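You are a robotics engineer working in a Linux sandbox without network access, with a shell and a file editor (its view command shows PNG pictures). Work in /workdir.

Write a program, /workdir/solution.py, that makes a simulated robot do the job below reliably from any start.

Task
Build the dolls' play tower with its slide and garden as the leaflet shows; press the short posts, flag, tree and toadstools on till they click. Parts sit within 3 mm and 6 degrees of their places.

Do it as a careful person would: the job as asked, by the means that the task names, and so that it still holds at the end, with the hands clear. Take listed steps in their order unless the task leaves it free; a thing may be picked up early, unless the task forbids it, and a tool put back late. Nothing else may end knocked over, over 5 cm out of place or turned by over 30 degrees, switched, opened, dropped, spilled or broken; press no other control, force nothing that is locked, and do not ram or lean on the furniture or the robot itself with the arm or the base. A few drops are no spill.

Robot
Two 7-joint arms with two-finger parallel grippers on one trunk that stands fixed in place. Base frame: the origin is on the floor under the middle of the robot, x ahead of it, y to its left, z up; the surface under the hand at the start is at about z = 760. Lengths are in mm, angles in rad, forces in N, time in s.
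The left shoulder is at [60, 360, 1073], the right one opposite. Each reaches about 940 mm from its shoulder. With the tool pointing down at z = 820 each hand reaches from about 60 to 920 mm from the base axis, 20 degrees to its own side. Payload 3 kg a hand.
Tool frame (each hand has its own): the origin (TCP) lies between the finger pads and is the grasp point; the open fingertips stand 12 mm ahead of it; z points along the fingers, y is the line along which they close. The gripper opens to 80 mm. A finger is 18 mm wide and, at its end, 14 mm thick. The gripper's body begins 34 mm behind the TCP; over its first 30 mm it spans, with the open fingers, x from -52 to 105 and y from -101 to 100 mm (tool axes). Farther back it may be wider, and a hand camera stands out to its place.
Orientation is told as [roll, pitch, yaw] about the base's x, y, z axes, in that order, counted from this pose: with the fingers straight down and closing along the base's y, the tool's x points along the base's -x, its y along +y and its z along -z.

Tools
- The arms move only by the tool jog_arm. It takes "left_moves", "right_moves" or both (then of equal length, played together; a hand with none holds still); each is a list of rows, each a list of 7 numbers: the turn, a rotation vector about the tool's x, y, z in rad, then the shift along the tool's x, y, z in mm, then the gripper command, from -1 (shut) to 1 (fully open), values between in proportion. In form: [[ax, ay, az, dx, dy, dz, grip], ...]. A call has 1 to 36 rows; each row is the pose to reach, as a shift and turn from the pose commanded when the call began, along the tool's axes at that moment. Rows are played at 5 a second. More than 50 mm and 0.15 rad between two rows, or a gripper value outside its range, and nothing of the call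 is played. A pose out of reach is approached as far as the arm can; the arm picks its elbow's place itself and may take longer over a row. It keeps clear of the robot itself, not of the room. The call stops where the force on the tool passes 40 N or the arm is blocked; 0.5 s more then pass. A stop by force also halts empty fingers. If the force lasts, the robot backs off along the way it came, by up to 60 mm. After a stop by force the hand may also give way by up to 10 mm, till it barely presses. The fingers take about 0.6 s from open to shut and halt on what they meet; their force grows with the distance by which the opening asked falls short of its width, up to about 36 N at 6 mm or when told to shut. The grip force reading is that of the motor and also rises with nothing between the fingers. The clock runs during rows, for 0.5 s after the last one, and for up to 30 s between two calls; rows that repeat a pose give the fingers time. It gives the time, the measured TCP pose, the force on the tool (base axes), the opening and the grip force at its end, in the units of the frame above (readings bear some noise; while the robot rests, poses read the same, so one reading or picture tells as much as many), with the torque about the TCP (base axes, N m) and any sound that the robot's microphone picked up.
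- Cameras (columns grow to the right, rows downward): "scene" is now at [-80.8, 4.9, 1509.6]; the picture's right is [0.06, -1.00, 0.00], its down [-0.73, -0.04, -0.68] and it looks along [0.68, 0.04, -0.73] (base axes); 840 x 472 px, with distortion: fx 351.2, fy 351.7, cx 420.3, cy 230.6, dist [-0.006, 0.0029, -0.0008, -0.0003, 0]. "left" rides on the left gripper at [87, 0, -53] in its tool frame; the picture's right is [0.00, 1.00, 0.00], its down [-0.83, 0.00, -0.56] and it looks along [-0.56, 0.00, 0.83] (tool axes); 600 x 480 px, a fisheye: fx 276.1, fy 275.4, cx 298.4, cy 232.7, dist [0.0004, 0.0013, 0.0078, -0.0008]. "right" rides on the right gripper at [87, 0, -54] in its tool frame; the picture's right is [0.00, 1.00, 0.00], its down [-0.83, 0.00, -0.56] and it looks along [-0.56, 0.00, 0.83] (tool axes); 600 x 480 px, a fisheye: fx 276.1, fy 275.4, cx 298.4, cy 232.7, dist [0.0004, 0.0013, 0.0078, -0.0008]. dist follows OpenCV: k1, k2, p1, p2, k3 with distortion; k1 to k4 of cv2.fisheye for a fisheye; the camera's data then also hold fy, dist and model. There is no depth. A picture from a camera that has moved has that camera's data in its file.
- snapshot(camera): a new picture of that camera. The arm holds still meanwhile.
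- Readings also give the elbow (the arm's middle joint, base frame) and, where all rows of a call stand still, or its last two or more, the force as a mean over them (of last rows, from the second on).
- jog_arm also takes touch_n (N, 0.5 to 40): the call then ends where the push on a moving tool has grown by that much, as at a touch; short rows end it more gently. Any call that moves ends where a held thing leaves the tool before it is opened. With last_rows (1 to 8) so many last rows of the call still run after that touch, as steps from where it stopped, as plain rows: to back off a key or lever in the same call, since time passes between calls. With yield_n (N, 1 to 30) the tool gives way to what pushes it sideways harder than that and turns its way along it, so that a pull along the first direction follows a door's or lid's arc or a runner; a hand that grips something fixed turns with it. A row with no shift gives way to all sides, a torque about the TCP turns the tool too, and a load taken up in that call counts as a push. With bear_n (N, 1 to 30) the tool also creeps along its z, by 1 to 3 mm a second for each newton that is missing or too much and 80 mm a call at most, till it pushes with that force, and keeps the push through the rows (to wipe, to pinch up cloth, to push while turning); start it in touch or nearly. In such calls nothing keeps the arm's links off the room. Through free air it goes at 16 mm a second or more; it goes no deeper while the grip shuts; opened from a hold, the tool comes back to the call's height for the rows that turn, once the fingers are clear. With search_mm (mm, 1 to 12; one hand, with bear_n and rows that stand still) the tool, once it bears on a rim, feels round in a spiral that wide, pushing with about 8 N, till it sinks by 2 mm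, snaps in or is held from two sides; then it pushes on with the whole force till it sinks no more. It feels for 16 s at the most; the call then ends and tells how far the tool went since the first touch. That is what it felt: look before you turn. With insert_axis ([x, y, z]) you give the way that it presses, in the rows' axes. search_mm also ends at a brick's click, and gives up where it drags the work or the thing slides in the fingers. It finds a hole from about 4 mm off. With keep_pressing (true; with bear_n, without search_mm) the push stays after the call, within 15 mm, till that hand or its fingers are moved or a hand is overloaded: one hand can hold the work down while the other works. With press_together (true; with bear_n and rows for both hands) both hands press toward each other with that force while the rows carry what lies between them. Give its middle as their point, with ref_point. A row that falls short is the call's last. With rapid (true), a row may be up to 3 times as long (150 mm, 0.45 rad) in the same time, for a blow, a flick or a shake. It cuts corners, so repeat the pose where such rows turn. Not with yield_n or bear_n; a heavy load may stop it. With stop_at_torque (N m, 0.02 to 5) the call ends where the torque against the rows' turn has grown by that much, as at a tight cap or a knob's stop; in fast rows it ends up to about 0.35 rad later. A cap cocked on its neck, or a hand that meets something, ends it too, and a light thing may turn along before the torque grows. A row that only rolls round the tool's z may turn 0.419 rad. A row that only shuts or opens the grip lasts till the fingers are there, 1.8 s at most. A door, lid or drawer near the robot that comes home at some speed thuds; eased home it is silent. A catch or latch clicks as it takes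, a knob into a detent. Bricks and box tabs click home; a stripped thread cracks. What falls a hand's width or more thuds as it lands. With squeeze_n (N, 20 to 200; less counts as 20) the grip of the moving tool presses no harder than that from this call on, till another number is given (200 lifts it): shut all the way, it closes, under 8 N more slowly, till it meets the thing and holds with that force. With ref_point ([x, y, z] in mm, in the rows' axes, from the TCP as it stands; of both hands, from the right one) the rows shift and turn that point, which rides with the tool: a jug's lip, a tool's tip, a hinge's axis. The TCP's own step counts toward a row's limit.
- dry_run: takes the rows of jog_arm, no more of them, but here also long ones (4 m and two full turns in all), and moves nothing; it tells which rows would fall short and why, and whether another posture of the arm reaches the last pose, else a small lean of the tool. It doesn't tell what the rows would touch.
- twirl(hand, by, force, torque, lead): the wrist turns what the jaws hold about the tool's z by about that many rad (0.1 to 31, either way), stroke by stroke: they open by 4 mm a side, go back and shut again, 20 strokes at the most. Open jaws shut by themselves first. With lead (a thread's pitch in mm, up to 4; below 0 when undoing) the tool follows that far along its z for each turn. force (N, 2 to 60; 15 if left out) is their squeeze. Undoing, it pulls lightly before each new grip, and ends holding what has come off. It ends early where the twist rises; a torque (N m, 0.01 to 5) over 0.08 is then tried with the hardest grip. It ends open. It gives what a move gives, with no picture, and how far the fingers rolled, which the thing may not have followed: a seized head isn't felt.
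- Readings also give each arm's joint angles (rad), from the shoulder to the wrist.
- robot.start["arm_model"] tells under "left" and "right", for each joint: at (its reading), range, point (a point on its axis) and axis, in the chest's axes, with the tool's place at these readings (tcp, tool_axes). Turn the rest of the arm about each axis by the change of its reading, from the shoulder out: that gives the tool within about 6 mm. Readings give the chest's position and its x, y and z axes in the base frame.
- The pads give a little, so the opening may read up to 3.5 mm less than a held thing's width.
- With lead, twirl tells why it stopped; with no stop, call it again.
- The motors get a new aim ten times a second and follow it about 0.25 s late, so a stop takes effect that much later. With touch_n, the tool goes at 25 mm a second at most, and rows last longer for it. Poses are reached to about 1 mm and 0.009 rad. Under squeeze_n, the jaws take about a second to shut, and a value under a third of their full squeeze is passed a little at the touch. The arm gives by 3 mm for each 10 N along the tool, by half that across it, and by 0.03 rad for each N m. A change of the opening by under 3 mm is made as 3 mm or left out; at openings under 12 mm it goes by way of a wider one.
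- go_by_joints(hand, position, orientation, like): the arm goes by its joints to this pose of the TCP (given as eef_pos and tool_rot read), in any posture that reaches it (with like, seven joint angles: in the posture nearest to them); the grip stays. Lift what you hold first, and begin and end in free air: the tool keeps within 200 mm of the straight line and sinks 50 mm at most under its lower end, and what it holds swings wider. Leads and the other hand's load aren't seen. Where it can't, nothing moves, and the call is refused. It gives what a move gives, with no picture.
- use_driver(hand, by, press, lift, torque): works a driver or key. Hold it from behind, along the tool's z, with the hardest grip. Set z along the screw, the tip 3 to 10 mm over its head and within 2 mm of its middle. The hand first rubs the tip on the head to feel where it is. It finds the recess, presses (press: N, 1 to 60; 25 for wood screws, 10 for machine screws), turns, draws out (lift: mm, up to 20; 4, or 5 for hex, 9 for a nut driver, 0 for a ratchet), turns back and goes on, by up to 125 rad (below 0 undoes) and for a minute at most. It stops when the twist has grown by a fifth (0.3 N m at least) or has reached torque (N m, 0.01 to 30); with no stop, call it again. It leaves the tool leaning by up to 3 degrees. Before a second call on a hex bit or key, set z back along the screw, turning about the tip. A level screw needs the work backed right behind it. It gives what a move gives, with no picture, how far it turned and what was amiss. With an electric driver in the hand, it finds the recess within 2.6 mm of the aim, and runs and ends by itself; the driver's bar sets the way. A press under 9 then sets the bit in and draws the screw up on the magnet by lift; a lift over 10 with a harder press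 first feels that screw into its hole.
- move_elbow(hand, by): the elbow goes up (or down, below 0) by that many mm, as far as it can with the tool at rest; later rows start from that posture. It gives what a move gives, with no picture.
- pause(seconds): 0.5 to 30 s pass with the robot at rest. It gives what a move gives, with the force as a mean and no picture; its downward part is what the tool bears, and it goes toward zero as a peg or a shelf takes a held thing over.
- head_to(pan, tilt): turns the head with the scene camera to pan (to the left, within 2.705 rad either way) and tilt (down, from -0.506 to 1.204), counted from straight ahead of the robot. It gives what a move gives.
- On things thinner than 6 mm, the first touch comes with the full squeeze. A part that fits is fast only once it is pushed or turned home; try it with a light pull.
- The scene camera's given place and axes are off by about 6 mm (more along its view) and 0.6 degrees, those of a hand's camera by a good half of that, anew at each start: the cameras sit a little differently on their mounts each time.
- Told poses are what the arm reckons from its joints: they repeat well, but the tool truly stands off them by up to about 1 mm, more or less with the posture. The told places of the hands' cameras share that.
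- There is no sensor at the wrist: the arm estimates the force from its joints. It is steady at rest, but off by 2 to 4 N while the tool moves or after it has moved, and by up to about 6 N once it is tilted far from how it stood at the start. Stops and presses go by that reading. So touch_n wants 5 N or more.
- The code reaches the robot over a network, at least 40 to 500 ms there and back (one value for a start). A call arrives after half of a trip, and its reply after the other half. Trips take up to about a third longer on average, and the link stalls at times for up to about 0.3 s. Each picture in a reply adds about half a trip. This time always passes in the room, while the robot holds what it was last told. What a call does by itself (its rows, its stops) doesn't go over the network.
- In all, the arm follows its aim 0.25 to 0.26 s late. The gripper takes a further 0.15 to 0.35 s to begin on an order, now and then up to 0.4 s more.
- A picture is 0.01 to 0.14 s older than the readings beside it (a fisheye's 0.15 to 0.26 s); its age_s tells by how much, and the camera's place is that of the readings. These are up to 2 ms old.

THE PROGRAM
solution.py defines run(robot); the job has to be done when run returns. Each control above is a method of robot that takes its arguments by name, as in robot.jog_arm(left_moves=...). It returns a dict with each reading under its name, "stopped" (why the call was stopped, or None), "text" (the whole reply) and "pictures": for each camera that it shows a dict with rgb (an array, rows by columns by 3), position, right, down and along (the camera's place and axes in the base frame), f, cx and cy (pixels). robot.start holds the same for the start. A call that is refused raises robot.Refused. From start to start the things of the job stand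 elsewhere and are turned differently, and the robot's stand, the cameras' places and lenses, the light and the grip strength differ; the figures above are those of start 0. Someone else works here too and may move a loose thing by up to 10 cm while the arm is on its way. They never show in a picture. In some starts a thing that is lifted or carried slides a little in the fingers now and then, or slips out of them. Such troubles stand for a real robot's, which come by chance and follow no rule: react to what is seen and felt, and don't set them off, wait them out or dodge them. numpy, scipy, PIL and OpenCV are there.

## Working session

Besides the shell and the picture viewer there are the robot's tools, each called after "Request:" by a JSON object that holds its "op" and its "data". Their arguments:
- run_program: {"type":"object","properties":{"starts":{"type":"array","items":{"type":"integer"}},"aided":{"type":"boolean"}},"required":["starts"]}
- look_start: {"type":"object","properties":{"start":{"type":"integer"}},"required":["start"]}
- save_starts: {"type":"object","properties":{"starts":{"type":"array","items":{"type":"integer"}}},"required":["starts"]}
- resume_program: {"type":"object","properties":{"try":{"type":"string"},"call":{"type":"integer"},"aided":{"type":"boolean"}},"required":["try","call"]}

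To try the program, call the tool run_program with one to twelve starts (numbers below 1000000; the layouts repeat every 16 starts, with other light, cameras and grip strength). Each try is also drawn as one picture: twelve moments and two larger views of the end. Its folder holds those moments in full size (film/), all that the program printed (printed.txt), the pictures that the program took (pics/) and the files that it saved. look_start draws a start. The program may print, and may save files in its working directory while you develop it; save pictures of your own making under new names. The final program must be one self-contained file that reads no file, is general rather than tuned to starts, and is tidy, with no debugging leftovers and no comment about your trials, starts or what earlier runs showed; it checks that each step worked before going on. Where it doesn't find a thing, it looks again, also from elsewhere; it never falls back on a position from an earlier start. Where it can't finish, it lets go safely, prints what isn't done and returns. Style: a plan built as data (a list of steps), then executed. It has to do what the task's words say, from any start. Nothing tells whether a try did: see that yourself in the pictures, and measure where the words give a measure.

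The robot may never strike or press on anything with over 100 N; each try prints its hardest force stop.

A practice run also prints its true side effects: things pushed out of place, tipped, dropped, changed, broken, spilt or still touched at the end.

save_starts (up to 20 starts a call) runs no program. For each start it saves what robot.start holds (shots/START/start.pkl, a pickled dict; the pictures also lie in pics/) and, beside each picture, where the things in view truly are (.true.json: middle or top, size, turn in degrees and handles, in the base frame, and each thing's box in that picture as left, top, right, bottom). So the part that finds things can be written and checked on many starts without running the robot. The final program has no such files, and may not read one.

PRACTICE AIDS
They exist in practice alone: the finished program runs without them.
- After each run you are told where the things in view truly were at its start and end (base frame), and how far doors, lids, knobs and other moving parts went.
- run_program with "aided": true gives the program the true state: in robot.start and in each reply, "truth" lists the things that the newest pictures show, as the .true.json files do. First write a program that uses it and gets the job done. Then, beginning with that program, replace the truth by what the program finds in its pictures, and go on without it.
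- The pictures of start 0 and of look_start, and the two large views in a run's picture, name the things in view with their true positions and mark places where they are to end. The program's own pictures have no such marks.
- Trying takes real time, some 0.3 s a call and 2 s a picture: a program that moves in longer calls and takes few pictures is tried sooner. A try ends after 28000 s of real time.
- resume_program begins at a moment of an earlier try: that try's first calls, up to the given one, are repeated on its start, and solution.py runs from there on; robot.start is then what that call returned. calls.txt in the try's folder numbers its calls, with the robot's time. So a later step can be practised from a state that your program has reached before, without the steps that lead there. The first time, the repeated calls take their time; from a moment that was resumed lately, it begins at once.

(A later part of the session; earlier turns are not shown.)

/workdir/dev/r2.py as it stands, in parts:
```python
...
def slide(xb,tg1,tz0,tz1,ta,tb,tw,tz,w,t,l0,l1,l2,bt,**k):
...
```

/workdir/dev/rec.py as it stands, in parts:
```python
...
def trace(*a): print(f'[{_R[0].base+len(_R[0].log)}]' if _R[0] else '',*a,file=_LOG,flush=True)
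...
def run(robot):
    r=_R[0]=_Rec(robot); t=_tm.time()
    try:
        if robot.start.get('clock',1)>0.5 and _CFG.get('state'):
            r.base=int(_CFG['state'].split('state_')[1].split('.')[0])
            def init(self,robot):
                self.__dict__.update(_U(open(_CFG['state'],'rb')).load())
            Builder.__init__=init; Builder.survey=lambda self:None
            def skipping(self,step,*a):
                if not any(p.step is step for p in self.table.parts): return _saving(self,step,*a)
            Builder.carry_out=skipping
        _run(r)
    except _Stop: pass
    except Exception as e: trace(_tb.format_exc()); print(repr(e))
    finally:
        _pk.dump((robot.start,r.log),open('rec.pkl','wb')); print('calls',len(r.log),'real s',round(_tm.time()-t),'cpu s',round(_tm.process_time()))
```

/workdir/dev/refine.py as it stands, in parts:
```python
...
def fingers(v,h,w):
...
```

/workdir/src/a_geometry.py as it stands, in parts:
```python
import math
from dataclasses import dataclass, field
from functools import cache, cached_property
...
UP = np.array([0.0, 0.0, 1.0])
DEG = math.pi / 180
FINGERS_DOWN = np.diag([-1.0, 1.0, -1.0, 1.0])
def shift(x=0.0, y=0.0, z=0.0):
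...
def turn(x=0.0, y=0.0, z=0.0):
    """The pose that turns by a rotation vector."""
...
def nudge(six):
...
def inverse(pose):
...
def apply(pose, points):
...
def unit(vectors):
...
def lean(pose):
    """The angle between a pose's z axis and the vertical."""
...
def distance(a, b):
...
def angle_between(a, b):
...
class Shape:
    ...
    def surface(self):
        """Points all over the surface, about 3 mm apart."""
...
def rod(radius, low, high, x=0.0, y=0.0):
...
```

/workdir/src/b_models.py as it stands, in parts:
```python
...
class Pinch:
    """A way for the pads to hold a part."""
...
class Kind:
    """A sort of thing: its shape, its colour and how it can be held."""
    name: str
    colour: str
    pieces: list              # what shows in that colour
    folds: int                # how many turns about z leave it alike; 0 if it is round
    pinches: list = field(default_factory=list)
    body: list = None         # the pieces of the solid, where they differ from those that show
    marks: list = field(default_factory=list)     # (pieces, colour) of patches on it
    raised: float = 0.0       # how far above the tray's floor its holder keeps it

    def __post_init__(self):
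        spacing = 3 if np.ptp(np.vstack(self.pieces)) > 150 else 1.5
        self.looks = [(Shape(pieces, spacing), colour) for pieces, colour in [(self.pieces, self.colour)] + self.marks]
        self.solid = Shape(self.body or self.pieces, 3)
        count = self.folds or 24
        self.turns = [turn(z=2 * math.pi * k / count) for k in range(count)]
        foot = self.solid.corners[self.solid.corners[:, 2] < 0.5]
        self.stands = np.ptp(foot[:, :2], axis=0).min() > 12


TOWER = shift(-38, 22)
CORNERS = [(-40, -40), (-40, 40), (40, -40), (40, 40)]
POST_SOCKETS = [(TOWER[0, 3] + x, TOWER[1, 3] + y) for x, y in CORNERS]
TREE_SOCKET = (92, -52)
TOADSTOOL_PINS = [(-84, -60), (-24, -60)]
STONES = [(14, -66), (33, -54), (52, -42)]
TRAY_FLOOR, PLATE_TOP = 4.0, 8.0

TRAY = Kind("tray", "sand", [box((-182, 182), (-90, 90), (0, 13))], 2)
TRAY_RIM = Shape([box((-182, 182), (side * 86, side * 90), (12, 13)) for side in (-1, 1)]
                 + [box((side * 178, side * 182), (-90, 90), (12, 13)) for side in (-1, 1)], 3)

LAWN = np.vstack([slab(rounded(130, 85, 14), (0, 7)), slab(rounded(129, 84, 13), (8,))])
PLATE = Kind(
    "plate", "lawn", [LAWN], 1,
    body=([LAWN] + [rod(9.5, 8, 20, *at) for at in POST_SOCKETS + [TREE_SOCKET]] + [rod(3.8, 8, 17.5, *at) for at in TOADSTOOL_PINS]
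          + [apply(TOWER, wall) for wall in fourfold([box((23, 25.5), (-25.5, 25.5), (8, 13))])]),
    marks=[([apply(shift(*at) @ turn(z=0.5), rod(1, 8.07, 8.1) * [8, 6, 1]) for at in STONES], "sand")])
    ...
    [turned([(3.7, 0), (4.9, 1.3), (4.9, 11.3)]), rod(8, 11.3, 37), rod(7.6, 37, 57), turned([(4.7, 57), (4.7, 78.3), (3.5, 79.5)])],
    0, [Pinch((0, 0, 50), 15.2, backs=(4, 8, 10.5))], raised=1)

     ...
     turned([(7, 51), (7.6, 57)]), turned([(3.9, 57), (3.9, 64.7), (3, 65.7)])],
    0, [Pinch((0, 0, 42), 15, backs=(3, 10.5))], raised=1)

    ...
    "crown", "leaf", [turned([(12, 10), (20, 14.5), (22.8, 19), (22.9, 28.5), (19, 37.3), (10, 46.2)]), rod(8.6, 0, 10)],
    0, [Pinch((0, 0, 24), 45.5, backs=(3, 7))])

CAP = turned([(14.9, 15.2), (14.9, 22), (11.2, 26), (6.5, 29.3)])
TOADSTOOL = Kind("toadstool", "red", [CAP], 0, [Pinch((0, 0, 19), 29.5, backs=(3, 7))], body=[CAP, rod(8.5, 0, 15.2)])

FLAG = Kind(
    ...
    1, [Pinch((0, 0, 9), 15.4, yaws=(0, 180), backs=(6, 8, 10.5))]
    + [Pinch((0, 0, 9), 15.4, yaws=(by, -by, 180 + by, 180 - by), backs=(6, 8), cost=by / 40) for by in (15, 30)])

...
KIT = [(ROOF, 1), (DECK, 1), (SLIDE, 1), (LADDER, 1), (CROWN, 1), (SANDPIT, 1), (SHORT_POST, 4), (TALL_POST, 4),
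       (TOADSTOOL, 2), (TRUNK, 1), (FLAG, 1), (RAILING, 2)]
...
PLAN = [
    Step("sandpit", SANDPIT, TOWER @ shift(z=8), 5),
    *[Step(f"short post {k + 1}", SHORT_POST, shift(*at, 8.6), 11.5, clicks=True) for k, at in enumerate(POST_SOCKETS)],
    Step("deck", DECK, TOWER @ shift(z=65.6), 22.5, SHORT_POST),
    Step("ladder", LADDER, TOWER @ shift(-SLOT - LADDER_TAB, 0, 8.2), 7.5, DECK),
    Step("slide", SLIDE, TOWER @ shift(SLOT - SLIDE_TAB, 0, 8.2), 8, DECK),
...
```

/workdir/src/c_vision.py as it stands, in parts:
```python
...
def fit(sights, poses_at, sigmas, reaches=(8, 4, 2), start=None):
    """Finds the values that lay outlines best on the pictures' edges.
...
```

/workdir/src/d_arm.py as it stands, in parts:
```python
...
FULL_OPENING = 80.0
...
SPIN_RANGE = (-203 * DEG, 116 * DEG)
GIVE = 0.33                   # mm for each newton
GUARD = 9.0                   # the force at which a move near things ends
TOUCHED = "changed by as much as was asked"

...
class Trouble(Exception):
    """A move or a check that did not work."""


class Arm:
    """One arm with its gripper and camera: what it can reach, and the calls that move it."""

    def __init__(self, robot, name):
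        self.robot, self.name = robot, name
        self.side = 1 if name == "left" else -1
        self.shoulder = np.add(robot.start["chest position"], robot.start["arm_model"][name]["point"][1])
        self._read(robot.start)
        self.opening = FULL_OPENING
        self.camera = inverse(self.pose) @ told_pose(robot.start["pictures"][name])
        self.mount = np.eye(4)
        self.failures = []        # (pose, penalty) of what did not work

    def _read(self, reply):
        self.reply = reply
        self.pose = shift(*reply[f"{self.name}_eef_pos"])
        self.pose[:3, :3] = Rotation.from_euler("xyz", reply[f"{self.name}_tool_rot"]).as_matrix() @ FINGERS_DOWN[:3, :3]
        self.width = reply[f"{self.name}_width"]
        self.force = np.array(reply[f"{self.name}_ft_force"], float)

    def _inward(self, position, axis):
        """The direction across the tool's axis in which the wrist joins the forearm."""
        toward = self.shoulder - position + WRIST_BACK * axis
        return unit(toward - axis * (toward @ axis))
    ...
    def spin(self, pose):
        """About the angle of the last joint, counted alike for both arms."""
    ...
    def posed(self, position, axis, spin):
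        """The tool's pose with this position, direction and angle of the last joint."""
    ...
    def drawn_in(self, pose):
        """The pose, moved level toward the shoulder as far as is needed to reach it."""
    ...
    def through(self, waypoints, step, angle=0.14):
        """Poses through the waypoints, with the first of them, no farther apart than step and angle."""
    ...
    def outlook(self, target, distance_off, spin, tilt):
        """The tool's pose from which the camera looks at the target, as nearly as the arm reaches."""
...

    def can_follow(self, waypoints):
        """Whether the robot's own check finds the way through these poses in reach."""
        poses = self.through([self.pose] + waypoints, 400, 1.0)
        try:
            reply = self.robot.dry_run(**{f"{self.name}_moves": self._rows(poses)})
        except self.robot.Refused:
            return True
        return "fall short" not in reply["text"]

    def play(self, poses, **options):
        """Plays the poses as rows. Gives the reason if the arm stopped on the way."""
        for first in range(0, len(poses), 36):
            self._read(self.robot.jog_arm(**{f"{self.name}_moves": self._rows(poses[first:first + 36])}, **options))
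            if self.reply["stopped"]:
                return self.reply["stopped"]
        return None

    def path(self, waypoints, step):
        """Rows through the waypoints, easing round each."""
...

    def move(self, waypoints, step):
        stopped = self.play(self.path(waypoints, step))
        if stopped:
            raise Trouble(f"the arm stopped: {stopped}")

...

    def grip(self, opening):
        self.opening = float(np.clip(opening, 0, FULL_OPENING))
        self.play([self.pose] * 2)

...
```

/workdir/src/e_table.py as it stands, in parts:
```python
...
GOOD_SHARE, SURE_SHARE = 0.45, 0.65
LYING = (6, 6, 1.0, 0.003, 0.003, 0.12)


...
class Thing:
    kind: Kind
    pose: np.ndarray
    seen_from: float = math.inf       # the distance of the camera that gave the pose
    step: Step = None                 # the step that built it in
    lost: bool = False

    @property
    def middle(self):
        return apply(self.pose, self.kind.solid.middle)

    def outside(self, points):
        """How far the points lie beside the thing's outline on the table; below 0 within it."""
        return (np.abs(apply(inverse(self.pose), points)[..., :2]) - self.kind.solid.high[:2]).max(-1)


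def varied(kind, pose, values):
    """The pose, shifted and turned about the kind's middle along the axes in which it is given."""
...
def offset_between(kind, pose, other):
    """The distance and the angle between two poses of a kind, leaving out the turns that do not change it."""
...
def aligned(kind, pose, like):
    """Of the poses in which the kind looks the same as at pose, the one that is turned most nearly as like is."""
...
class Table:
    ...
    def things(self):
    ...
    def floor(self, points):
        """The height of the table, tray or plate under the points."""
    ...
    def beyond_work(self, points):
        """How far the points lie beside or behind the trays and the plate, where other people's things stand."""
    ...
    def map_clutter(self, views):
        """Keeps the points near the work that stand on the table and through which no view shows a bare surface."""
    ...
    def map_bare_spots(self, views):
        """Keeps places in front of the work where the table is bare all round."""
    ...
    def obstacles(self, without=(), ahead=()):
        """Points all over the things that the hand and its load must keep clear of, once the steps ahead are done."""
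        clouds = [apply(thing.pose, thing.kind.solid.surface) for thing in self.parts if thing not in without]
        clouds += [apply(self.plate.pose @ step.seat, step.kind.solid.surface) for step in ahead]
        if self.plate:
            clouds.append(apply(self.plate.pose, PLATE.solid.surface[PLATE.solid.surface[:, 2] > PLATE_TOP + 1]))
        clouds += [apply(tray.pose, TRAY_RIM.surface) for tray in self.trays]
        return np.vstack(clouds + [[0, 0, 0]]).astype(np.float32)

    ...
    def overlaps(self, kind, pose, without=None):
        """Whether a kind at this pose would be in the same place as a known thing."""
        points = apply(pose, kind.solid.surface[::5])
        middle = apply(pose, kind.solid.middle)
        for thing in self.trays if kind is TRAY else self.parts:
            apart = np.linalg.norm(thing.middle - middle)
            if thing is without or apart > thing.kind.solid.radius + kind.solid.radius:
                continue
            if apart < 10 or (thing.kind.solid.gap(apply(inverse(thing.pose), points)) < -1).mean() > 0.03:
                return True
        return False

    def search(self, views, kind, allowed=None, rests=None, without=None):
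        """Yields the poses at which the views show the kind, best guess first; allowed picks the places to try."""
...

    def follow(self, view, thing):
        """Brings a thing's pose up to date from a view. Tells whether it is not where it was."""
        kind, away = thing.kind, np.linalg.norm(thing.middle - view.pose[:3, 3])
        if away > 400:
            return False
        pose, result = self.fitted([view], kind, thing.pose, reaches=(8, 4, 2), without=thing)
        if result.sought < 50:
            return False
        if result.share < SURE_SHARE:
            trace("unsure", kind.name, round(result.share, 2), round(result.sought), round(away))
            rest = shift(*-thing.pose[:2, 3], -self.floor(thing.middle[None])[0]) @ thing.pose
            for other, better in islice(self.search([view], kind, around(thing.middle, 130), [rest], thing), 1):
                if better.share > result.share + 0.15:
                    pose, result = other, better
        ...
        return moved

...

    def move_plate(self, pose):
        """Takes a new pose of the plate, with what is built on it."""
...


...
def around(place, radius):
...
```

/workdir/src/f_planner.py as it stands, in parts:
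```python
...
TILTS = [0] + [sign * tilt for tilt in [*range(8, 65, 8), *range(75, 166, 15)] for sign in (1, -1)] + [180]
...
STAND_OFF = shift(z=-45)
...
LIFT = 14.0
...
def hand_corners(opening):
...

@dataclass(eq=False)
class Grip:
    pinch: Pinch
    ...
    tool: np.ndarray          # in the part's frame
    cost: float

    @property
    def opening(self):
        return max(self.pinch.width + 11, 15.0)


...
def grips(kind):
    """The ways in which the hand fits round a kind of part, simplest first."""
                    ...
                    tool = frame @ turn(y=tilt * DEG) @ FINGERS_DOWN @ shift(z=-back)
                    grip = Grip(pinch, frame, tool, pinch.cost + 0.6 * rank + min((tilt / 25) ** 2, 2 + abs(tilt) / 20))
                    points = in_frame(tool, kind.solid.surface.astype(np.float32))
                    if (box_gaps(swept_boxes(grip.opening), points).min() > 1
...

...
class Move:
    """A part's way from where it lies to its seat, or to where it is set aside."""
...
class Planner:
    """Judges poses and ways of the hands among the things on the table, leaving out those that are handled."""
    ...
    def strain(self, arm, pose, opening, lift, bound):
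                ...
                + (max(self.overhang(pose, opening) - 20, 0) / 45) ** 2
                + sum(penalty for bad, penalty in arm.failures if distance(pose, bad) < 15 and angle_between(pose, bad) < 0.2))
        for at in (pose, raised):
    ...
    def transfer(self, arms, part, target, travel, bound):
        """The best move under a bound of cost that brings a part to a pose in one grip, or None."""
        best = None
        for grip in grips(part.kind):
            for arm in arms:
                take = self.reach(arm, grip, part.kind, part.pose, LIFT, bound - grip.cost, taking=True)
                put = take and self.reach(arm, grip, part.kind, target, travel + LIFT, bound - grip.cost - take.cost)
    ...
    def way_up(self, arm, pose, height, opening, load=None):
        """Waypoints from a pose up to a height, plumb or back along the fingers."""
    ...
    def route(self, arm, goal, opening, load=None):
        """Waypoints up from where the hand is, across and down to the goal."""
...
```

```bash
cd /workdir; mkdir -p old; cp -r src old/src_014; python - <<'E'
import re
def sub(f,a,b,n=1):
    s=open(f).read(); assert s.count(a)>=1,(f,a); open(f,'w').write(s.replace(a,b) if n==0 else s.replace(a,b,n))
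# models
f='src/b_models.py'
sub(f,"""    raised: float = 0.0       # how far above the tray's floor its holder keeps it
""","""    raised: float = 0.0       # how far above the tray's floor its holder keeps it
    head: tuple = None        # the height at which the fingertips can press it home, and their opening
""")
sub(f,"""        self.stands = np.ptp(foot[:, :2], axis=0).min() > 12
""","""        self.stands = np.ptp(foot[:, :2], axis=0).min() > 12

    @cached_property
    def rests(self):
        \"\"\"The poses in which it can lie on a level floor.\"\"\"
        corners, found, faces = self.solid.corners, [], []
        for face in ConvexHull(corners).equations[:, :3]:
            if any(apply(alike, face) @ known > 0.99 for known in faces for alike in self.turns):
                continue
            pose = np.eye(4)
            pose[:3, :3] = Rotation.align_vectors([-UP], [face])[0].as_matrix()
            pose[2, 3] = -apply(pose, corners)[:, 2].min()
            points, (x, y, height) = apply(pose, corners), apply(pose, self.solid.surface.mean(0))
            foot = ConvexHull(points[points[:, 2] < 0.3, :2], qhull_options="QJ")
            if (foot.equations @ [x, y, 1]).max() < -0.1 * height:
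                faces.append(face)
                found.append(pose)
        return found
""")
sub(f,"0, [Pinch((0, 0, 50), 15.2, backs=(4, 8, 10.5))], raised=1)","0, [Pinch((0, 0, 50), 15.2, backs=(4, 8, 10.5))], raised=1, head=(79.5, 0))")
sub(f,"0, [Pinch((0, 0, 42), 15, backs=(3, 10.5))], raised=1)","0, [Pinch((0, 0, 42), 15, backs=(3, 10.5))], raised=1, head=(65.7, 0))")
sub(f,"0, [Pinch((0, 0, 24), 45.5, backs=(3, 7))])","0, [Pinch((0, 0, 24), 45.5, backs=(3, 7))], head=(46.2, 0))")
sub(f,"""TOADSTOOL = Kind("toadstool", "red", [CAP], 0, [Pinch((0, 0, 19), 29.5, backs=(3, 7))], body=[CAP, rod(8.5, 0, 15.2)])""",
"""TOADSTOOL = Kind(
    "toadstool", "red", [CAP], 0, [Pinch((0, 0, 19), 29.5, backs=(3, 7))], body=[CAP, rod(8.5, 0, 15.2)], head=(29.3, 0))""")
sub(f,"cost=by / 40) for by in (15, 30)])","cost=by / 40) for by in (15, 30)],\n    head=(17, 7))")
# arm
f='src/d_arm.py'
sub(f,'''GIVE = 0.33                   # mm for each newton''','''GIVE = 0.55                   # mm for each newton''')
sub(f,'''TOUCHED = "changed by as much as was asked"''','''TOUCHED, OVERLOADED, LEFT_THE_TOOL = "changed by as much as was asked", "passed its limit", "left the tool"''')
sub(f,'''    """A move or a check that did not work."""
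''','''    """A move or a check that did not work."""


class Changed(Trouble):
    """Something is no longer where it was."""
''')
sub(f,'''        self._read(robot.start)
''','''        self.clicks = 0
        self._read(robot.start)
''')
sub(f,'''        self.failures = []        # (pose, penalty) of what did not work''','''        self.failures = []        # the tool's poses at which something did not work''')
sub(f,'''        self.force = np.array(reply[f"{self.name}_ft_force"], float)
''','''        self.force = np.array(reply[f"{self.name}_ft_force"], float)
        self.clicks += any(sound in str(reply.get("heard")) for sound in ("snap", "click"))
        if reply.get("heard"):
            trace("heard", reply["heard"])
''')
s=open(f).read()
a=s.index("    def can_follow"); b=s.index("    def play")
s=s[:a]+s[b:]
a=s.index("    def move(self"); b=s.index("    def grip(self")
s=s[:a]+'''    def expect(self, goal):
        if distance(self.pose, goal) > 10 or angle_between(self.pose, goal) > 0.07:
            trace("short", distance(self.pose, goal), angle_between(self.pose, goal), self.reply["text"][-300:])
            raise Trouble("the arm fell short")

    def move(self, waypoints, step):
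        stopped = self.play(self.path(waypoints, step))
        if stopped:
            raise Trouble(stopped)
        self.expect(waypoints[-1])

    def touch(self, poses, force):
        """Plays the poses till the force has grown by so much. Tells whether it has."""
        stopped = self.play(poses, touch_n=force)
        if stopped and TOUCHED not in stopped and OVERLOADED not in stopped:
            raise Trouble(stopped)
        return bool(stopped)

    def ease(self, waypoints, step=20.0):
        """Moves near things, and gives up if something resists twice in the same place."""
        poses, touched = self.path(waypoints, step), []
        while self.touch(poses, GUARD):
            trace("touched", round(distance(waypoints[-1], self.pose), 1), self.force)
            if len(touched) > 2 or any(distance(place, self.pose) < 2 for place in touched):
                raise Trouble("the hand met something")
            touched.append(self.pose)
            poses = poses[min(range(len(poses)), key=lambda k: distance(poses[k], self.pose)):]
        self.expect(waypoints[-1])

    def push(self, way, force):
        """Goes slowly along a vector till the force has grown by so much. Tells whether it has."""
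        return self.touch(self.path([shift(*way) @ self.pose], 1.0), force)

    def press(self, force):
        """Presses down from a touch, a little toward the shoulder, since the arm gives way outward under load."""
        inward = unit((self.shoulder - self.pose[:3, 3]) * [1, 1, 0])
        missing = max(force - max(self.force[2], 0), 5)
        self.push((0.15 * inward - UP) * (GIVE * missing + 3), missing)

'''+s[b:]
open(f,'w').write(s)
# table
f='src/e_table.py'
sub(f,"""LYING = (6, 6, 1.0, 0.003, 0.003, 0.12)
""","""# How far a thing may be expected from its pose: shifts along x, y, z and turns about them.
LYING = (6, 6, 1.0, 0.003, 0.003, 0.12)
SEATED = (1, 1, 4, 0.02, 0.02, 0.05)
ANYHOW = (6, 6, 6, 0.15, 0.15, 0.15)
""")
sub(f,"""    seen_from: float = math.inf       # the distance of the camera that gave the pose
    step: Step = None                 # the step that built it in
    lost: bool = False
""","""    doubt: float = 6.0        # how far off the pose may be
    step: Step = None         # the step that built it in
    clicked: bool = False
    lost: bool = False
    searches: int = 0
""")
sub(f,"""            if thing is without or apart >""","""            if thing is without or thing.lost or apart >""")
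s=open(f).read()
a=s.index("    def follow(self"); b=s.index("    def move_plate")
s=s[:a]+'''    def locate(self, views, thing, allowed):
        """Seeks a lost thing in the views, however it may lie. Tells whether it was found."""
        kind, found = thing.kind, []
        for rests in [None] + [[rest] for rest in kind.rests if kind is not PLATE]:
            for pose, result in islice(self.search(views, kind, allowed, rests, thing), 2):
                free, better = self.fitted(views, kind, pose, ANYHOW, (8, 5, 3, 2), thing)
                found.append((free, better) if better.matched > 1.15 * result.matched else (pose, result))
        trace("locate", kind.name, *[f"{p[:3, 3].round()} {lean(p) / DEG:.0f} {r.share:.2f} {r.matched:.0f}" for p, r in found])
        if found:
            self.update(thing, max(found, key=lambda pair: pair[1].matched * pair[1].share ** 2)[0], 4.0)
        return bool(found)

    def update(self, thing, pose, doubt):
        if thing is self.plate:
            self.move_plate(pose)
        thing.pose, thing.doubt, thing.lost, thing.searches = aligned(thing.kind, pose, thing.pose), doubt, False, 0

    def follow(self, view, thing):
        """Brings a thing's pose up to date from a view. Tells whether it is not where it was."""
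        kind, sight = thing.kind, view.pose[:3, 3] - thing.middle
        doubt = 2 + sight @ sight / (60 * max(sight[2], 1))
        if doubt > 14:
            return False
        pose, result = self.fitted([view], kind, thing.pose, reaches=(10, 5, 3, 2), without=thing)
        if result.sought < 50:
            return False
        if result.share < SURE_SHARE:
            rest = shift(*-thing.pose[:2, 3], -self.floor(thing.middle[None])[0]) @ thing.pose
            for other, better in islice(self.search([view], kind, around(thing.middle, 130), [rest], thing), 1):
                if better.share > max(result.share + 0.15, SURE_SHARE):
                    pose, result = other, better
        if result.share < GOOD_SHARE:
            trace("unsure", kind.name, round(result.share, 2), round(result.sought), round(doubt))
            thing.lost = result.share < 0.25
            return thing.lost
        gap, angle = offset_between(kind, thing.pose, pose)
        moved = gap > doubt + thing.doubt or (angle > 0.2 and result.share > SURE_SHARE)
        if moved:
            trace("moved", kind.name, (pose - thing.pose)[:3, 3], round(angle, 2), round(result.share, 2), round(doubt))
        if moved or doubt < 1.2 * thing.doubt:
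            self.update(thing, pose, doubt)
        return moved

    def review(self, view, things):
        """Follows those of the things that are loose, and raises Changed if one of them has been moved."""
        moved = [thing.kind.name for thing in things if not (thing.step or thing.lost) and self.follow(view, thing)]
        if moved:
            raise Changed(f"not where it was: {', '.join(moved)}")

    def seat(self, step):
        return self.plate.pose @ step.seat

    def sits(self, part, step):
        gap, angle = offset_between(part.kind, part.pose, self.seat(step))
        return part.kind is step.kind and not part.lost and gap < 3.5 and angle < 0.1

    def depth(self, part):
        """How deep the part stands in one of its seats."""
        offsets = [(step, (part.pose - self.seat(step))[:3, 3]) for step in PLAN if step.kind is part.kind]
        return max([step.travel - z for step, (x, y, z) in offsets if math.hypot(x, y) < 6 and z > -6] + [0.0])

    def stands(self, part):
        """Lists (cost, pose) where the part could be set aside upright, best first."""
        others = np.array([other.middle[:2] for other in self.parts if other is not part]
                          + [self.seat(step)[:2, 3] for step in PLAN])
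        found = [(4.0, pose) for kind, pose in self.holders
                 if kind is part.kind and np.linalg.norm(others - pose[:2, 3], axis=1).min() > 20]
        for spot in self.bare_spots if part.kind.stands else []:
            room = np.linalg.norm(others - spot[:2], axis=1).min()
            cost = (max(170 - room, 0) / 30) ** 2 + (np.linalg.norm(spot - self.plate.middle) / 300) ** 2
            yaws = np.arange(0, 2 * math.pi / part.kind.folds, math.pi / 2) if part.kind.folds else [0]
            found += [(cost, shift(*spot) @ turn(z=yaw)) for yaw in yaws]
        return sorted(found, key=lambda stand: stand[0])[:20]

'''+s[b:]
s=s.replace("apply(self.plate.pose @ step.seat, step.kind","apply(self.seat(step), step.kind")
open(f,'w').write(s)
# planner
f='src/f_planner.py'
sub(f,'''    cost: float

    @property
    def opening(self):
        return max(self.pinch.width + 11, 15.0)
''','''    opening: float
    cost: float
''')
sub(f,'''                    grip = Grip(pinch, frame, tool, pinch.cost + 0.6 * rank + min((tilt / 25) ** 2, 2 + abs(tilt) / 20))
''','''                    cost = pinch.cost + 0.6 * rank + min((tilt / 25) ** 2, 2 + abs(tilt) / 20)
                    grip = Grip(pinch, frame, tool, max(pinch.width + 11, 15.0), cost)
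''')
sub(f,'''@dataclass
class Reach:''','''def presses(kind):
    """The ways in which the fingertips can stand just over a kind of part to press on it."""
    height, opening = kind.head
    pinch = Pinch((0, 0, height), opening)
    frames = [shift(z=height + 5) @ turn(z=yaw) for yaw in (0, math.pi)]
    return [Grip(pinch, frame, frame @ turn(y=tilt * DEG) @ FINGERS_DOWN @ shift(z=-12), opening, (tilt / 8) ** 2)
            for frame in frames for tilt in TILTS[:7]]


@dataclass
class Reach:''')
sub(f,"sum(penalty for bad, penalty in arm.failures if","sum(3.0 for bad in arm.failures if")
sub(f,'''        best = None
        for grip in grips(part.kind):''','''        best, lift = None, self.table.depth(part) + LIFT
        for grip in grips(part.kind):''')
sub(f,"part.pose, LIFT, bound - grip.cost","part.pose, lift, bound - grip.cost")
E
cat > src/g_survey.py <<'E'
# ---------------------------------------------------------------------------
# Moving about and looking
# ---------------------------------------------------------------------------

# Views round a place: the spin and tilt of the hand (degrees) and the camera's distance.
CALIBRATION_VIEWS = [(0, 0, 260), (75, 25, 215), (0, -18, 290), (-85, 5, 250), (-170, 32, 200), (-170, 0, 250)]
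SEARCH_VIEWS = [(0, 20, 270), (-85, 5, 270), (-170, 15, 250)]
LOOKOUTS = [(540, 330), (620, 110), (760, 330), (420, 200)]
# The pictures tell the table's height no better than this; within it, the told height holds.
HEIGHT_DOUBT = 3.5


class Surveyor:
    """Moves the hands freely and keeps the table's state up to date."""

    def __init__(self, robot):
        self.arms = [Arm(robot, "left"), Arm(robot, "right")]
        self.table = Table()
        self.hold = None

    def upright(self, arm, x, y, height):
        """The pose with the fingers down at a height above the table, as nearly as the arm reaches."""
        return arm.drawn_in(arm.posed(np.array([x, y, self.table.height + height]), -UP, 0.0))

    def travel(self, arm, goal):
        """Takes a hand, with what it holds, to a pose in free air."""
        hold = self.hold
        if hold and hold.arm is arm:
            arm.move(Planner(self.table, hold.part).route(arm, goal, hold.width, hold.load), 30)
        else:
            arm.move(Planner(self.table).route(arm, goal, arm.opening), 38)

    def look(self, arm):
        view = arm.look()
        if self.hold:
            self.hold.part.pose = self.hold.pose
        return view

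    def glance(self, arm, pose):
        """A view from a pose, or from as near to it as the hand gets."""
        planner = Planner(self.table)
        for _ in range(12):
            if min(planner.room(arm, pose, FULL_OPENING)) > 20 + 40 * bool(self.hold):
                break
            pose = arm.drawn_in(shift(z=20) @ pose)
        with suppress(Trouble):
            self.travel(arm, pose)
        return self.look(arm)

    def look_round(self, arm, place, outlooks):
        self.call_up(arm)
        return [self.glance(arm, arm.outlook(place, away, spin * DEG, tilt * DEG)) for spin, tilt, away in outlooks]

    def park(self, arm):
        rest = self.upright(arm, 380, arm.side * 520, 340)
        if distance(arm.pose, rest) > 20:
            self.travel(arm, rest)

    def call_up(self, arm):
        """Gets the other hand out of the way."""
        for other in self.arms:
            if other is not arm:
                self.park(other)

    def nearest_arm(self, place):
        return self.hold.arm if self.hold else min(self.arms, key=lambda arm: np.linalg.norm(arm.shoulder - place))

    def find_bases(self):
        """Finds the plate and the trays; gives the views that were taken."""
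        table, views = self.table, []
        for x, y in LOOKOUTS:
            for arm in sorted(self.arms, key=lambda arm: -abs(arm.pose[1, 3])):
                if abs(y) < 250:
                    self.call_up(arm)
                views.append(self.glance(arm, self.upright(arm, x, arm.side * y, 330)))
            table.plate = next((Thing(PLATE, pose) for pose, _ in table.search(views, PLATE)), None)
            table.trays = []
            for pose, _ in table.search(views, TRAY):
                table.trays.append(Thing(TRAY, pose))
            if table.plate and len(table.trays) >= 2:
                break
        if not table.plate:
            raise Trouble("the plate is not to be seen")
        return views

    def calibrate(self, arm):
        """Finds how the camera really sits on the hand, from views of the plate; gives the views."""
        table = self.table
        views = self.look_round(arm, table.plate.middle, CALIBRATION_VIEWS)
        for leeway, reaches in ((3.0, (14, 7, 3)), (0.02, (4, 3, 2))):
            plate, mount = shift(z=table.height - table.plate.pose[2, 3]) @ table.plate.pose, arm.mount
            sights = table.sights(views, PLATE, plate)

            def poses_at(values):
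                moved = varied(PLATE, plate, values[:6])
                return [inverse(sight[0].told @ mount @ nudge(values[6:])) @ moved for sight in sights]

            result = fit(sights, poses_at, (8, 8, leeway, 0.002, 0.002, 0.05, 3, 3, 3, 0.01, 0.01, 0.01), reaches)
            if result.share < SURE_SHARE:
                raise Trouble("the views of the plate do not agree")
            arm.mount = mount @ nudge(result.values[6:])
            table.plate.pose = varied(PLATE, plate, result.values[:6])
            if abs(result.values[2]) > HEIGHT_DOUBT:
                table.height = table.plate.pose[2, 3]
        trace(arm.name, arm.mount[:3, 3], round(result.share, 2))
        return views

    def view_tray(self, arm, tray):
        x, y = tray.middle[:2]
        return [self.glance(arm, self.upright(arm, x + ahead, y + arm.side * outward, height))
                for ahead, outward, height in ((-100, -30, 220), (-30, 110, 290), (120, 90, 290), (90, -40, 220))]

    def take_stock(self, views, allowed):
        """Adds the parts of the kit that are still missing, where the views show them."""
        for kind, count in KIT:
            missing = count - sum(part.kind is kind for part in self.table.parts)
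            for pose, _ in islice(self.table.search(views, kind, allowed), missing):
                self.table.parts.append(Thing(kind, pose))

    def survey(self):
        """Finds the plate, the trays, the parts and what stands round them."""
        table = self.table
        views, tray_views = self.find_bases(), {}
        for arm in self.arms:
            views += self.calibrate(arm)
            for tray in table.trays:
                if tray.middle[1] * arm.side > 0:
                    tray_views[tray] = self.view_tray(arm, tray)
        for tray, seen in tray_views.items():
            tray.pose = table.fitted(seen, TRAY, shift(z=table.height - tray.pose[2, 3]) @ tray.pose, reaches=(10, 5, 3))[0]
            self.take_stock(seen, lambda points: tray.outside(points) < 5)
            views += seen
        table.map_clutter(views)
        table.map_bare_spots(views)
        table.holders = [(part.kind, part.pose) for part in table.parts if not part.kind.stands]
        for kind, count in KIT:
            missing = count - sum(part.kind is kind for part in table.parts)
            table.parts += [Thing(kind, shift(*table.plate.middle[:2], 0), lost=True) for _ in range(missing)]

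    def find(self, thing):
        """Looks for a lost thing round its last place, then over the rest of the work."""
        table = self.table
        front = [table.plate.middle + [-220, y, 0] for y in (-170, 170)]
        places = [base.middle for base in table.trays + [table.plate]] + front
        places = [thing.middle] + sorted(places, key=lambda place: np.linalg.norm(place - thing.middle))
        thing.searches += 1
        for x, y, _ in places:
            place = np.array([x, y, table.height + 20])
            views = self.look_round(self.nearest_arm(place), place, SEARCH_VIEWS)
            if table.locate(views, thing, lambda points: around(place, 260)(points) & (table.beyond_work(points) < 110)):
                with suppress(Changed):
                    table.review(views[0], self.others(thing))
                return

    def others(self, *without):
        """The things on the table, but for these and what is held."""
        return [thing for thing in self.table.things if thing not in without and not (self.hold and thing is self.hold.part)]


E
cat > src/h_hands.py <<'E'
# ---------------------------------------------------------------------------
# Taking a part and setting it down
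# ---------------------------------------------------------------------------

# How far a part may be expected to sit from its pose in the fingers: as it was taken, and after it has slid.
AS_TAKEN = (1.5, 0.7, 0.8, 0.01, 0.03, 0.03)
SLID = (6, 0.7, 6, 0.02, 0.25, 0.05)
SLIDES = [(0, 0, z, 0, angle, 0) for z in (0, -10) for angle in (0, 0.35, -0.35, 0.7, -0.7)][1:]
CLICK_FORCES = (18, 27, 33)
CLOSE_VIEWS = [(0, 0, 170), (-85, 5, 170), (-170, 5, 170)]


@dataclass
class Hold:
    """A part between the fingers."""
    arm: Arm
    part: Thing
    grip: Grip
    inside: np.ndarray        # the part's pose in the tool's frame
    setbacks: int = 0

    @property
    def pose(self):
        return self.arm.pose @ self.inside

    @property
    def width(self):
        return self.grip.pinch.width

    @property
    def load(self):
        return apply(self.inside, self.part.kind.solid.surface[::3])

    @property
    def firm(self):
        """Whether the fingers still stand as far apart as the part is wide."""
        return self.arm.width > max(self.width - 4, 0.5 * self.width)

    def tool_for(self, seat, height):
        """The tool's pose at which the part stands at a height over a seat."""
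        return shift(z=height) @ aligned(self.part.kind, seat, self.pose) @ inverse(self.inside)


class Handler(Surveyor):
    """Picks and places parts under the eye of the hand's camera."""

    aim = None                # the reach that a hand is on its way to

    def approach(self, part, reach):
        """Brings the open hand to a part, measuring on the way where it lies."""
        table, arm, self.aim = self.table, reach.arm, reach
        part.pose = reach.part
        relative = inverse(part.pose) @ reach.tool
        self.call_up(arm)
        arm.opening = reach.grip.opening
        ready = reach.tool @ STAND_OFF
        way = Planner(table).way_up(arm, ready, ready[2, 3] + 60, arm.opening)
        self.travel(arm, way.pop())
        views = [self.look(arm)]
        table.review(views[-1], table.things)
        arm.ease(way + [part.pose @ relative @ STAND_OFF])
        views.append(self.look(arm))
        table.review(views[-1], [part])
        pose, result = table.fitted(views, part.kind, part.pose, (3, 3, 0.6, 0.003, 0.003, 0.1), (6, 3, 2), part)
        trace("part", result.values.round(2), round(result.share, 2), round(result.matched))
        if result.share < GOOD_SHARE:
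            part.lost = True
            raise Trouble(f"the {part.kind.name} does not show clearly")
        part.pose = aligned(part.kind, pose, reach.part)
        tool = part.pose @ relative
        arm.ease([tool @ shift(z=-36), tool], 8)

    def pick(self, part, take):
        arm, grip = take.arm, take.grip
        self.approach(part, take)
        arm.grip(0)
        if abs(arm.width + 0.5 - grip.pinch.width) > min(3.5, 0.6 * grip.pinch.width):
            raise Trouble(f"the fingers shut to {arm.width:.1f} mm")
        x, _, z = apply(inverse(arm.pose) @ part.pose, grip.pinch.point) - apply(inverse(grip.tool), grip.pinch.point)
        self.hold, part.clicked = Hold(arm, part, grip, shift(x, 0, z) @ inverse(grip.tool)), False

    def lift(self):
        hold = self.hold
        hold.part.pose = hold.pose
        hold.arm.ease([shift(z=self.table.depth(hold.part) + LIFT) @ hold.arm.pose], 8)

    def inspect_hold(self, view):
        """Measures how the part sits between the fingers."""
        hold, kind = self.hold, self.hold.part.kind
        to_camera = inverse(view.pose) @ view.tool
        sights = [(view, shape, colour, [(view.hand, to_camera)]) for shape, colour in kind.looks]

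        def inside(values):
            return hold.inside @ hold.grip.frame @ nudge(values) @ inverse(hold.grip.frame)

        def fitted(sigmas, reaches, start=None):
            return fit(sights, lambda values: [to_camera @ inside(values)] * len(sights), sigmas, reaches, start)

        firm, slid = fitted(AS_TAKEN, (6, 3, 2)), fitted(SLID, (24, 12, 6, 3, 2))
        if max(firm.share, slid.share) < 0.55:
            slid = max([slid] + [fitted(SLID, (24, 12, 6, 3, 2), start) for start in SLIDES], key=lambda result: result.matched)
        result = firm if firm.matched > 0.85 * slid.matched else slid
        trace("hold", *[f"{r.values[:3].round(1)} {(r.values[3:] / DEG).round(1)} {r.share:.2f} {r.matched:.0f}" for r in (firm, slid)], "SLID" * (result is slid))
        if not hold.firm or result.share < 0.35:
            raise Trouble("the part is not seen between the fingers")
        hold.inside = inside(result.values)
        hold.part.pose = hold.pose

    def measure_plate(self, views):
        table = self.table
        table.review(views[-1], [table.plate])
        pose, result = table.fitted(views, PLATE, table.plate.pose, (3, 3, 0.6, 0.004, 0.004, 0.03), (10, 5, 3, 2))
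        trace("plate", result.values[:3], round(result.share, 2), round(result.matched))
        if result.share < GOOD_SHARE:
            table.plate.lost = True
            raise Changed("the plate is not where it was")
        table.move_plate(pose)

    def find_seat(self, views, step):
        """Where the part has to go, as the plate and the parts that take it show in the views."""
        table = self.table
        self.measure_plate(views)
        seat = table.seat(step)
        sights, poses = [], []
        for host in table.parts:
            if host.step and host.kind is step.host:
                found = table.sights(views, host.kind, host.pose, host)
                sights += found
                poses += [inverse(seat) @ host.pose] * len(found)
        if not sights:
            return seat

        def poses_at(values):
            return [inverse(sight[0].pose) @ seat @ nudge(values) @ pose for sight, pose in zip(sights, poses)]

        result = fit(sights, poses_at, (1.5, 1.5, 0.3, 0.002, 0.002, 0.02), (6, 3, 2))
        trace("host", result.values[:3], round(result.values[5] / DEG, 1), round(result.share, 2), round(result.matched))
        return seat @ nudge(result.values)

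    def carry(self, move):
        """Brings the held part to just over its goal, measuring both on the way. Gives the goal's pose."""
        hold, step, self.aim = self.hold, move.step, move.put
        arm, kind = hold.arm, hold.part.kind
        travel = step.travel if step else HOLDER_DEPTH * (not kind.stands)
        ready = shift(z=travel + LIFT) @ move.put.tool
        way = Planner(self.table, hold.part).way_up(arm, ready, ready[2, 3] + 35, hold.width, hold.load)
        self.travel(arm, way[-1])
        views, goal = [], move.put.part
        for height in (None, travel + LIFT, travel + 4):
            if height:
                arm.ease([hold.tool_for(goal, height)], 12)
            views = views[-1:] + [self.look(arm)]
            self.inspect_hold(views[-1])
            if not height:
                self.table.review(views[-1], self.others())
            if step:
                goal = self.find_seat(views, step)
            trace("off", (hold.pose - goal)[:3, 3], round(offset_between(kind, goal, hold.pose)[1] / DEG, 1))
            tool = hold.tool_for(goal, 0)
            if not arm.reaches(tool) or Planner(self.table, hold.part).room(arm, tool, hold.grip.opening)[0] < -2:
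                raise Changed("the part has slid, so that the hand has no room")
        return goal

    def line_up(self, seat, height):
        """Brings the held part exactly over a seat, coming down to it each time so that the joints rest alike."""
        hold = self.hold
        for _ in range(3):
            goal = hold.tool_for(seat, height)
            if np.linalg.norm((hold.pose - seat)[:2, 3]) < 0.35 and angle_between(goal, hold.arm.pose) < 0.007:
                break
            hold.arm.move([shift(z=5) @ goal, goal], 10)
        trace("lined", (hold.pose - seat)[:3, 3], round(angle_between(goal, hold.arm.pose) / DEG, 1))

    def sink(self, seat):
        """Lowers the held part till it touches. Gives its height over the seat."""
        hold = self.hold
        hold.arm.push(-UP * (max((hold.pose - seat)[2, 3], 0) + 6), 6)
        trace("sunk", (hold.pose - seat)[:3, 3], hold.arm.force)
        return (hold.pose - seat)[2, 3]

    def insert(self, seat, travel):
        """Lets the held part down into its seat, feeling for it if need be."""
        arm = self.hold.arm
        self.line_up(seat, travel + 4)
        for help_it in (None, "press", "search"):
            if help_it == "press":
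                arm.press(12)
            elif help_it == "search":
                arm.play([arm.pose] * 2, bear_n=10, search_mm=4, insert_axis=[float(v) for v in -arm.pose[2, :3]])
                trace("search", (self.hold.pose - seat)[:3, 3], arm.reply["stopped"])
            if self.sink(seat) < 3.5:
                return
        raise Trouble("the part does not go in")

    def click(self, arm, heard_before):
        """Presses harder and harder till a click is heard or the fingers slide. Tells whether one was heard."""
        lowest = arm.pose[2, 3] - 5
        for force in CLICK_FORCES:
            if arm.clicks == heard_before and arm.pose[2, 3] > lowest:
                arm.press(force)
                trace("press", force, round(arm.pose[2, 3] - lowest - 5, 1), arm.force)
        return arm.clicks > heard_before

    def release(self):
        """Opens the fingers and draws them back."""
        hold, self.hold = self.hold, None
        hold.arm.grip(hold.grip.opening)
        hold.arm.ease([hold.arm.pose @ STAND_OFF])

    def place(self, move):
        hold, step = self.hold, move.step
        arm, part = hold.arm, hold.part
        goal, heard_before = self.carry(move), arm.clicks
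        if step:
            self.insert(goal, step.travel)
            if step.clicks:
                part.clicked = self.click(arm, heard_before)
            else:
                arm.press(9)
        elif part.kind.stands:
            self.sink(goal)
        else:
            self.insert(goal, HOLDER_DEPTH)
        part.pose, part.doubt = aligned(part.kind, goal, hold.pose), 2.0
        self.release()
        if step:
            self.check_seat(arm, part, step)
        else:
            self.table.review(self.look(arm), [part])

    def measure_seated(self, views, part, step):
        """Measures a part that should be in its seat. Tells whether it is."""
        table = self.table
        seat = aligned(part.kind, table.seat(step), part.pose)
        part.pose, result = table.fitted(views, part.kind, seat, SEATED, (14, 8, 4, 2), part)
        trace("placed", step.name, result.values[:3], result.values[3:] / DEG, round(result.share, 2), round(result.matched), "plate", table.plate.pose[:3, 3])
        part.lost = result.share < GOOD_SHARE
        return table.sits(part, step)

    def check_seat(self, arm, part, step):
        """Looks whether a part sits in its seat; in doubt, from all round."""
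        views = [self.look(arm)]
        self.measure_plate(views)
        if not self.measure_seated(views, part, step):
            views = self.look_round(arm, apply(self.table.seat(step), part.kind.solid.middle), CLOSE_VIEWS)
            self.measure_plate(views)
            if not self.measure_seated(views, part, step):
                pose, result = self.table.fitted(views, part.kind, part.pose, ANYHOW, (16, 8, 4, 2), part)
                part.pose, part.lost = pose, result.share < GOOD_SHARE
                raise Trouble(f"the {part.kind.name} does not sit in its place")

    def press_home(self, part, step):
        """Presses with the fingertips on a part that stands in its seat but has not clicked."""
        planner = Planner(self.table, part)
        reaches = [planner.reach(arm, grip, part.kind, part.pose, LIFT) for arm in self.arms for grip in presses(part.kind)]
        reach = min(filter(None, reaches), key=lambda reach: reach.cost + reach.grip.cost, default=None)
        if not reach:
            raise Trouble(f"no hand can press on the {part.kind.name}")
        arm, heard_before = reach.arm, reach.arm.clicks
        self.approach(part, reach)
        arm.push(-UP * 14, 6)
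        part.clicked = self.click(arm, heard_before)
        arm.ease([arm.pose @ STAND_OFF])
        self.check_seat(arm, part, step)

    def lay_down(self):
        """Lays the held part on a bare piece of the table, just as it is held."""
        hold, table = self.hold, self.table
        arm = hold.arm
        others = np.array([thing.middle for thing in self.others()])
        spot = min(table.bare_spots, default=hold.pose[:3, 3],
                   key=lambda spot: np.linalg.norm(spot - arm.pose[:3, 3]) - 3 * min(np.linalg.norm(others - spot, axis=1).min(), 150))
        above = arm.posed(spot, unit(arm.pose[:3, 2]), arm.spin(arm.pose))
        lowest = apply(above, np.vstack([hold.load, *hand_corners(hold.width)]))[:, 2].min()
        self.travel(arm, shift(z=table.height + 30 - lowest) @ above)
        arm.touch(arm.path([shift(z=-45) @ arm.pose], 2.0), 6)
        hold.part.pose, hold.part.lost = hold.pose, True
        self.release()

    def recover(self, trouble):
        """Brings the hand that was at work into a safe state and sees what has become of the things near it."""
        hold, aim, self.aim = self.hold, self.aim, None
        if aim and not isinstance(trouble, Changed) and LEFT_THE_TOOL not in str(trouble):
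            aim.arm.failures.append(aim.tool)
            if hold:
                hold.setbacks += 1
        if hold:
            hold.arm.grip(0)
            if hold.firm:
                self.lift()
                return
            self.hold, part = None, hold.part
            part.pose, part.lost = shift(z=self.table.height - hold.pose[2, 3]) @ hold.pose, True
        if aim:
            arm = aim.arm
            arm.grip(aim.grip.opening)
            if min(Planner(self.table).room(arm, arm.pose, arm.opening)) < 12:
                arm.ease([arm.pose @ STAND_OFF])
            self.table.review(self.look(arm), self.others())


E
cat > src/i_builder.py <<'E'
# ---------------------------------------------------------------------------
# Carrying out the plan
# ---------------------------------------------------------------------------

DETOUR_COST = 3.5
WORST_COST = 60.0
ATTEMPTS = 16
FINAL_VIEWS = [(0, -10, 260), (75, 0, 260), (-85, 0, 260), (-170, 5, 260)]


class Builder(Handler):
    """Chooses the moves for each step and sees them through."""

    def loose(self, kind=None):
        return [part for part in self.table.parts if not (part.step or part.lost) and kind in (None, part.kind)]

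    def open_steps(self):
        return [step for step in PLAN if not any(part.step is step for part in self.table.parts)]

    def set_aside(self, part, bound, away_from=None):
        """The best move that stands a part where it can be taken to its seat later, or None."""
        table, best, steps = self.table, None, self.open_steps()
        step = next(step for step in steps if step.kind is part.kind)
        now, later = Planner(table, part), Planner(table, part, ahead=steps[:steps.index(step)])
        for cost, stand in table.stands(part):
            if distance(stand, part.pose) < 15 or (away_from is not None and distance(stand, away_from) < 140):
                continue
            move = now.transfer(self.arms, part, stand, part.kind.raised, bound - cost)
            onward = move and later.transfer(self.arms, Thing(part.kind, stand), table.seat(step), step.travel,
                                             bound - cost - move.cost)
            if onward:
                best = move
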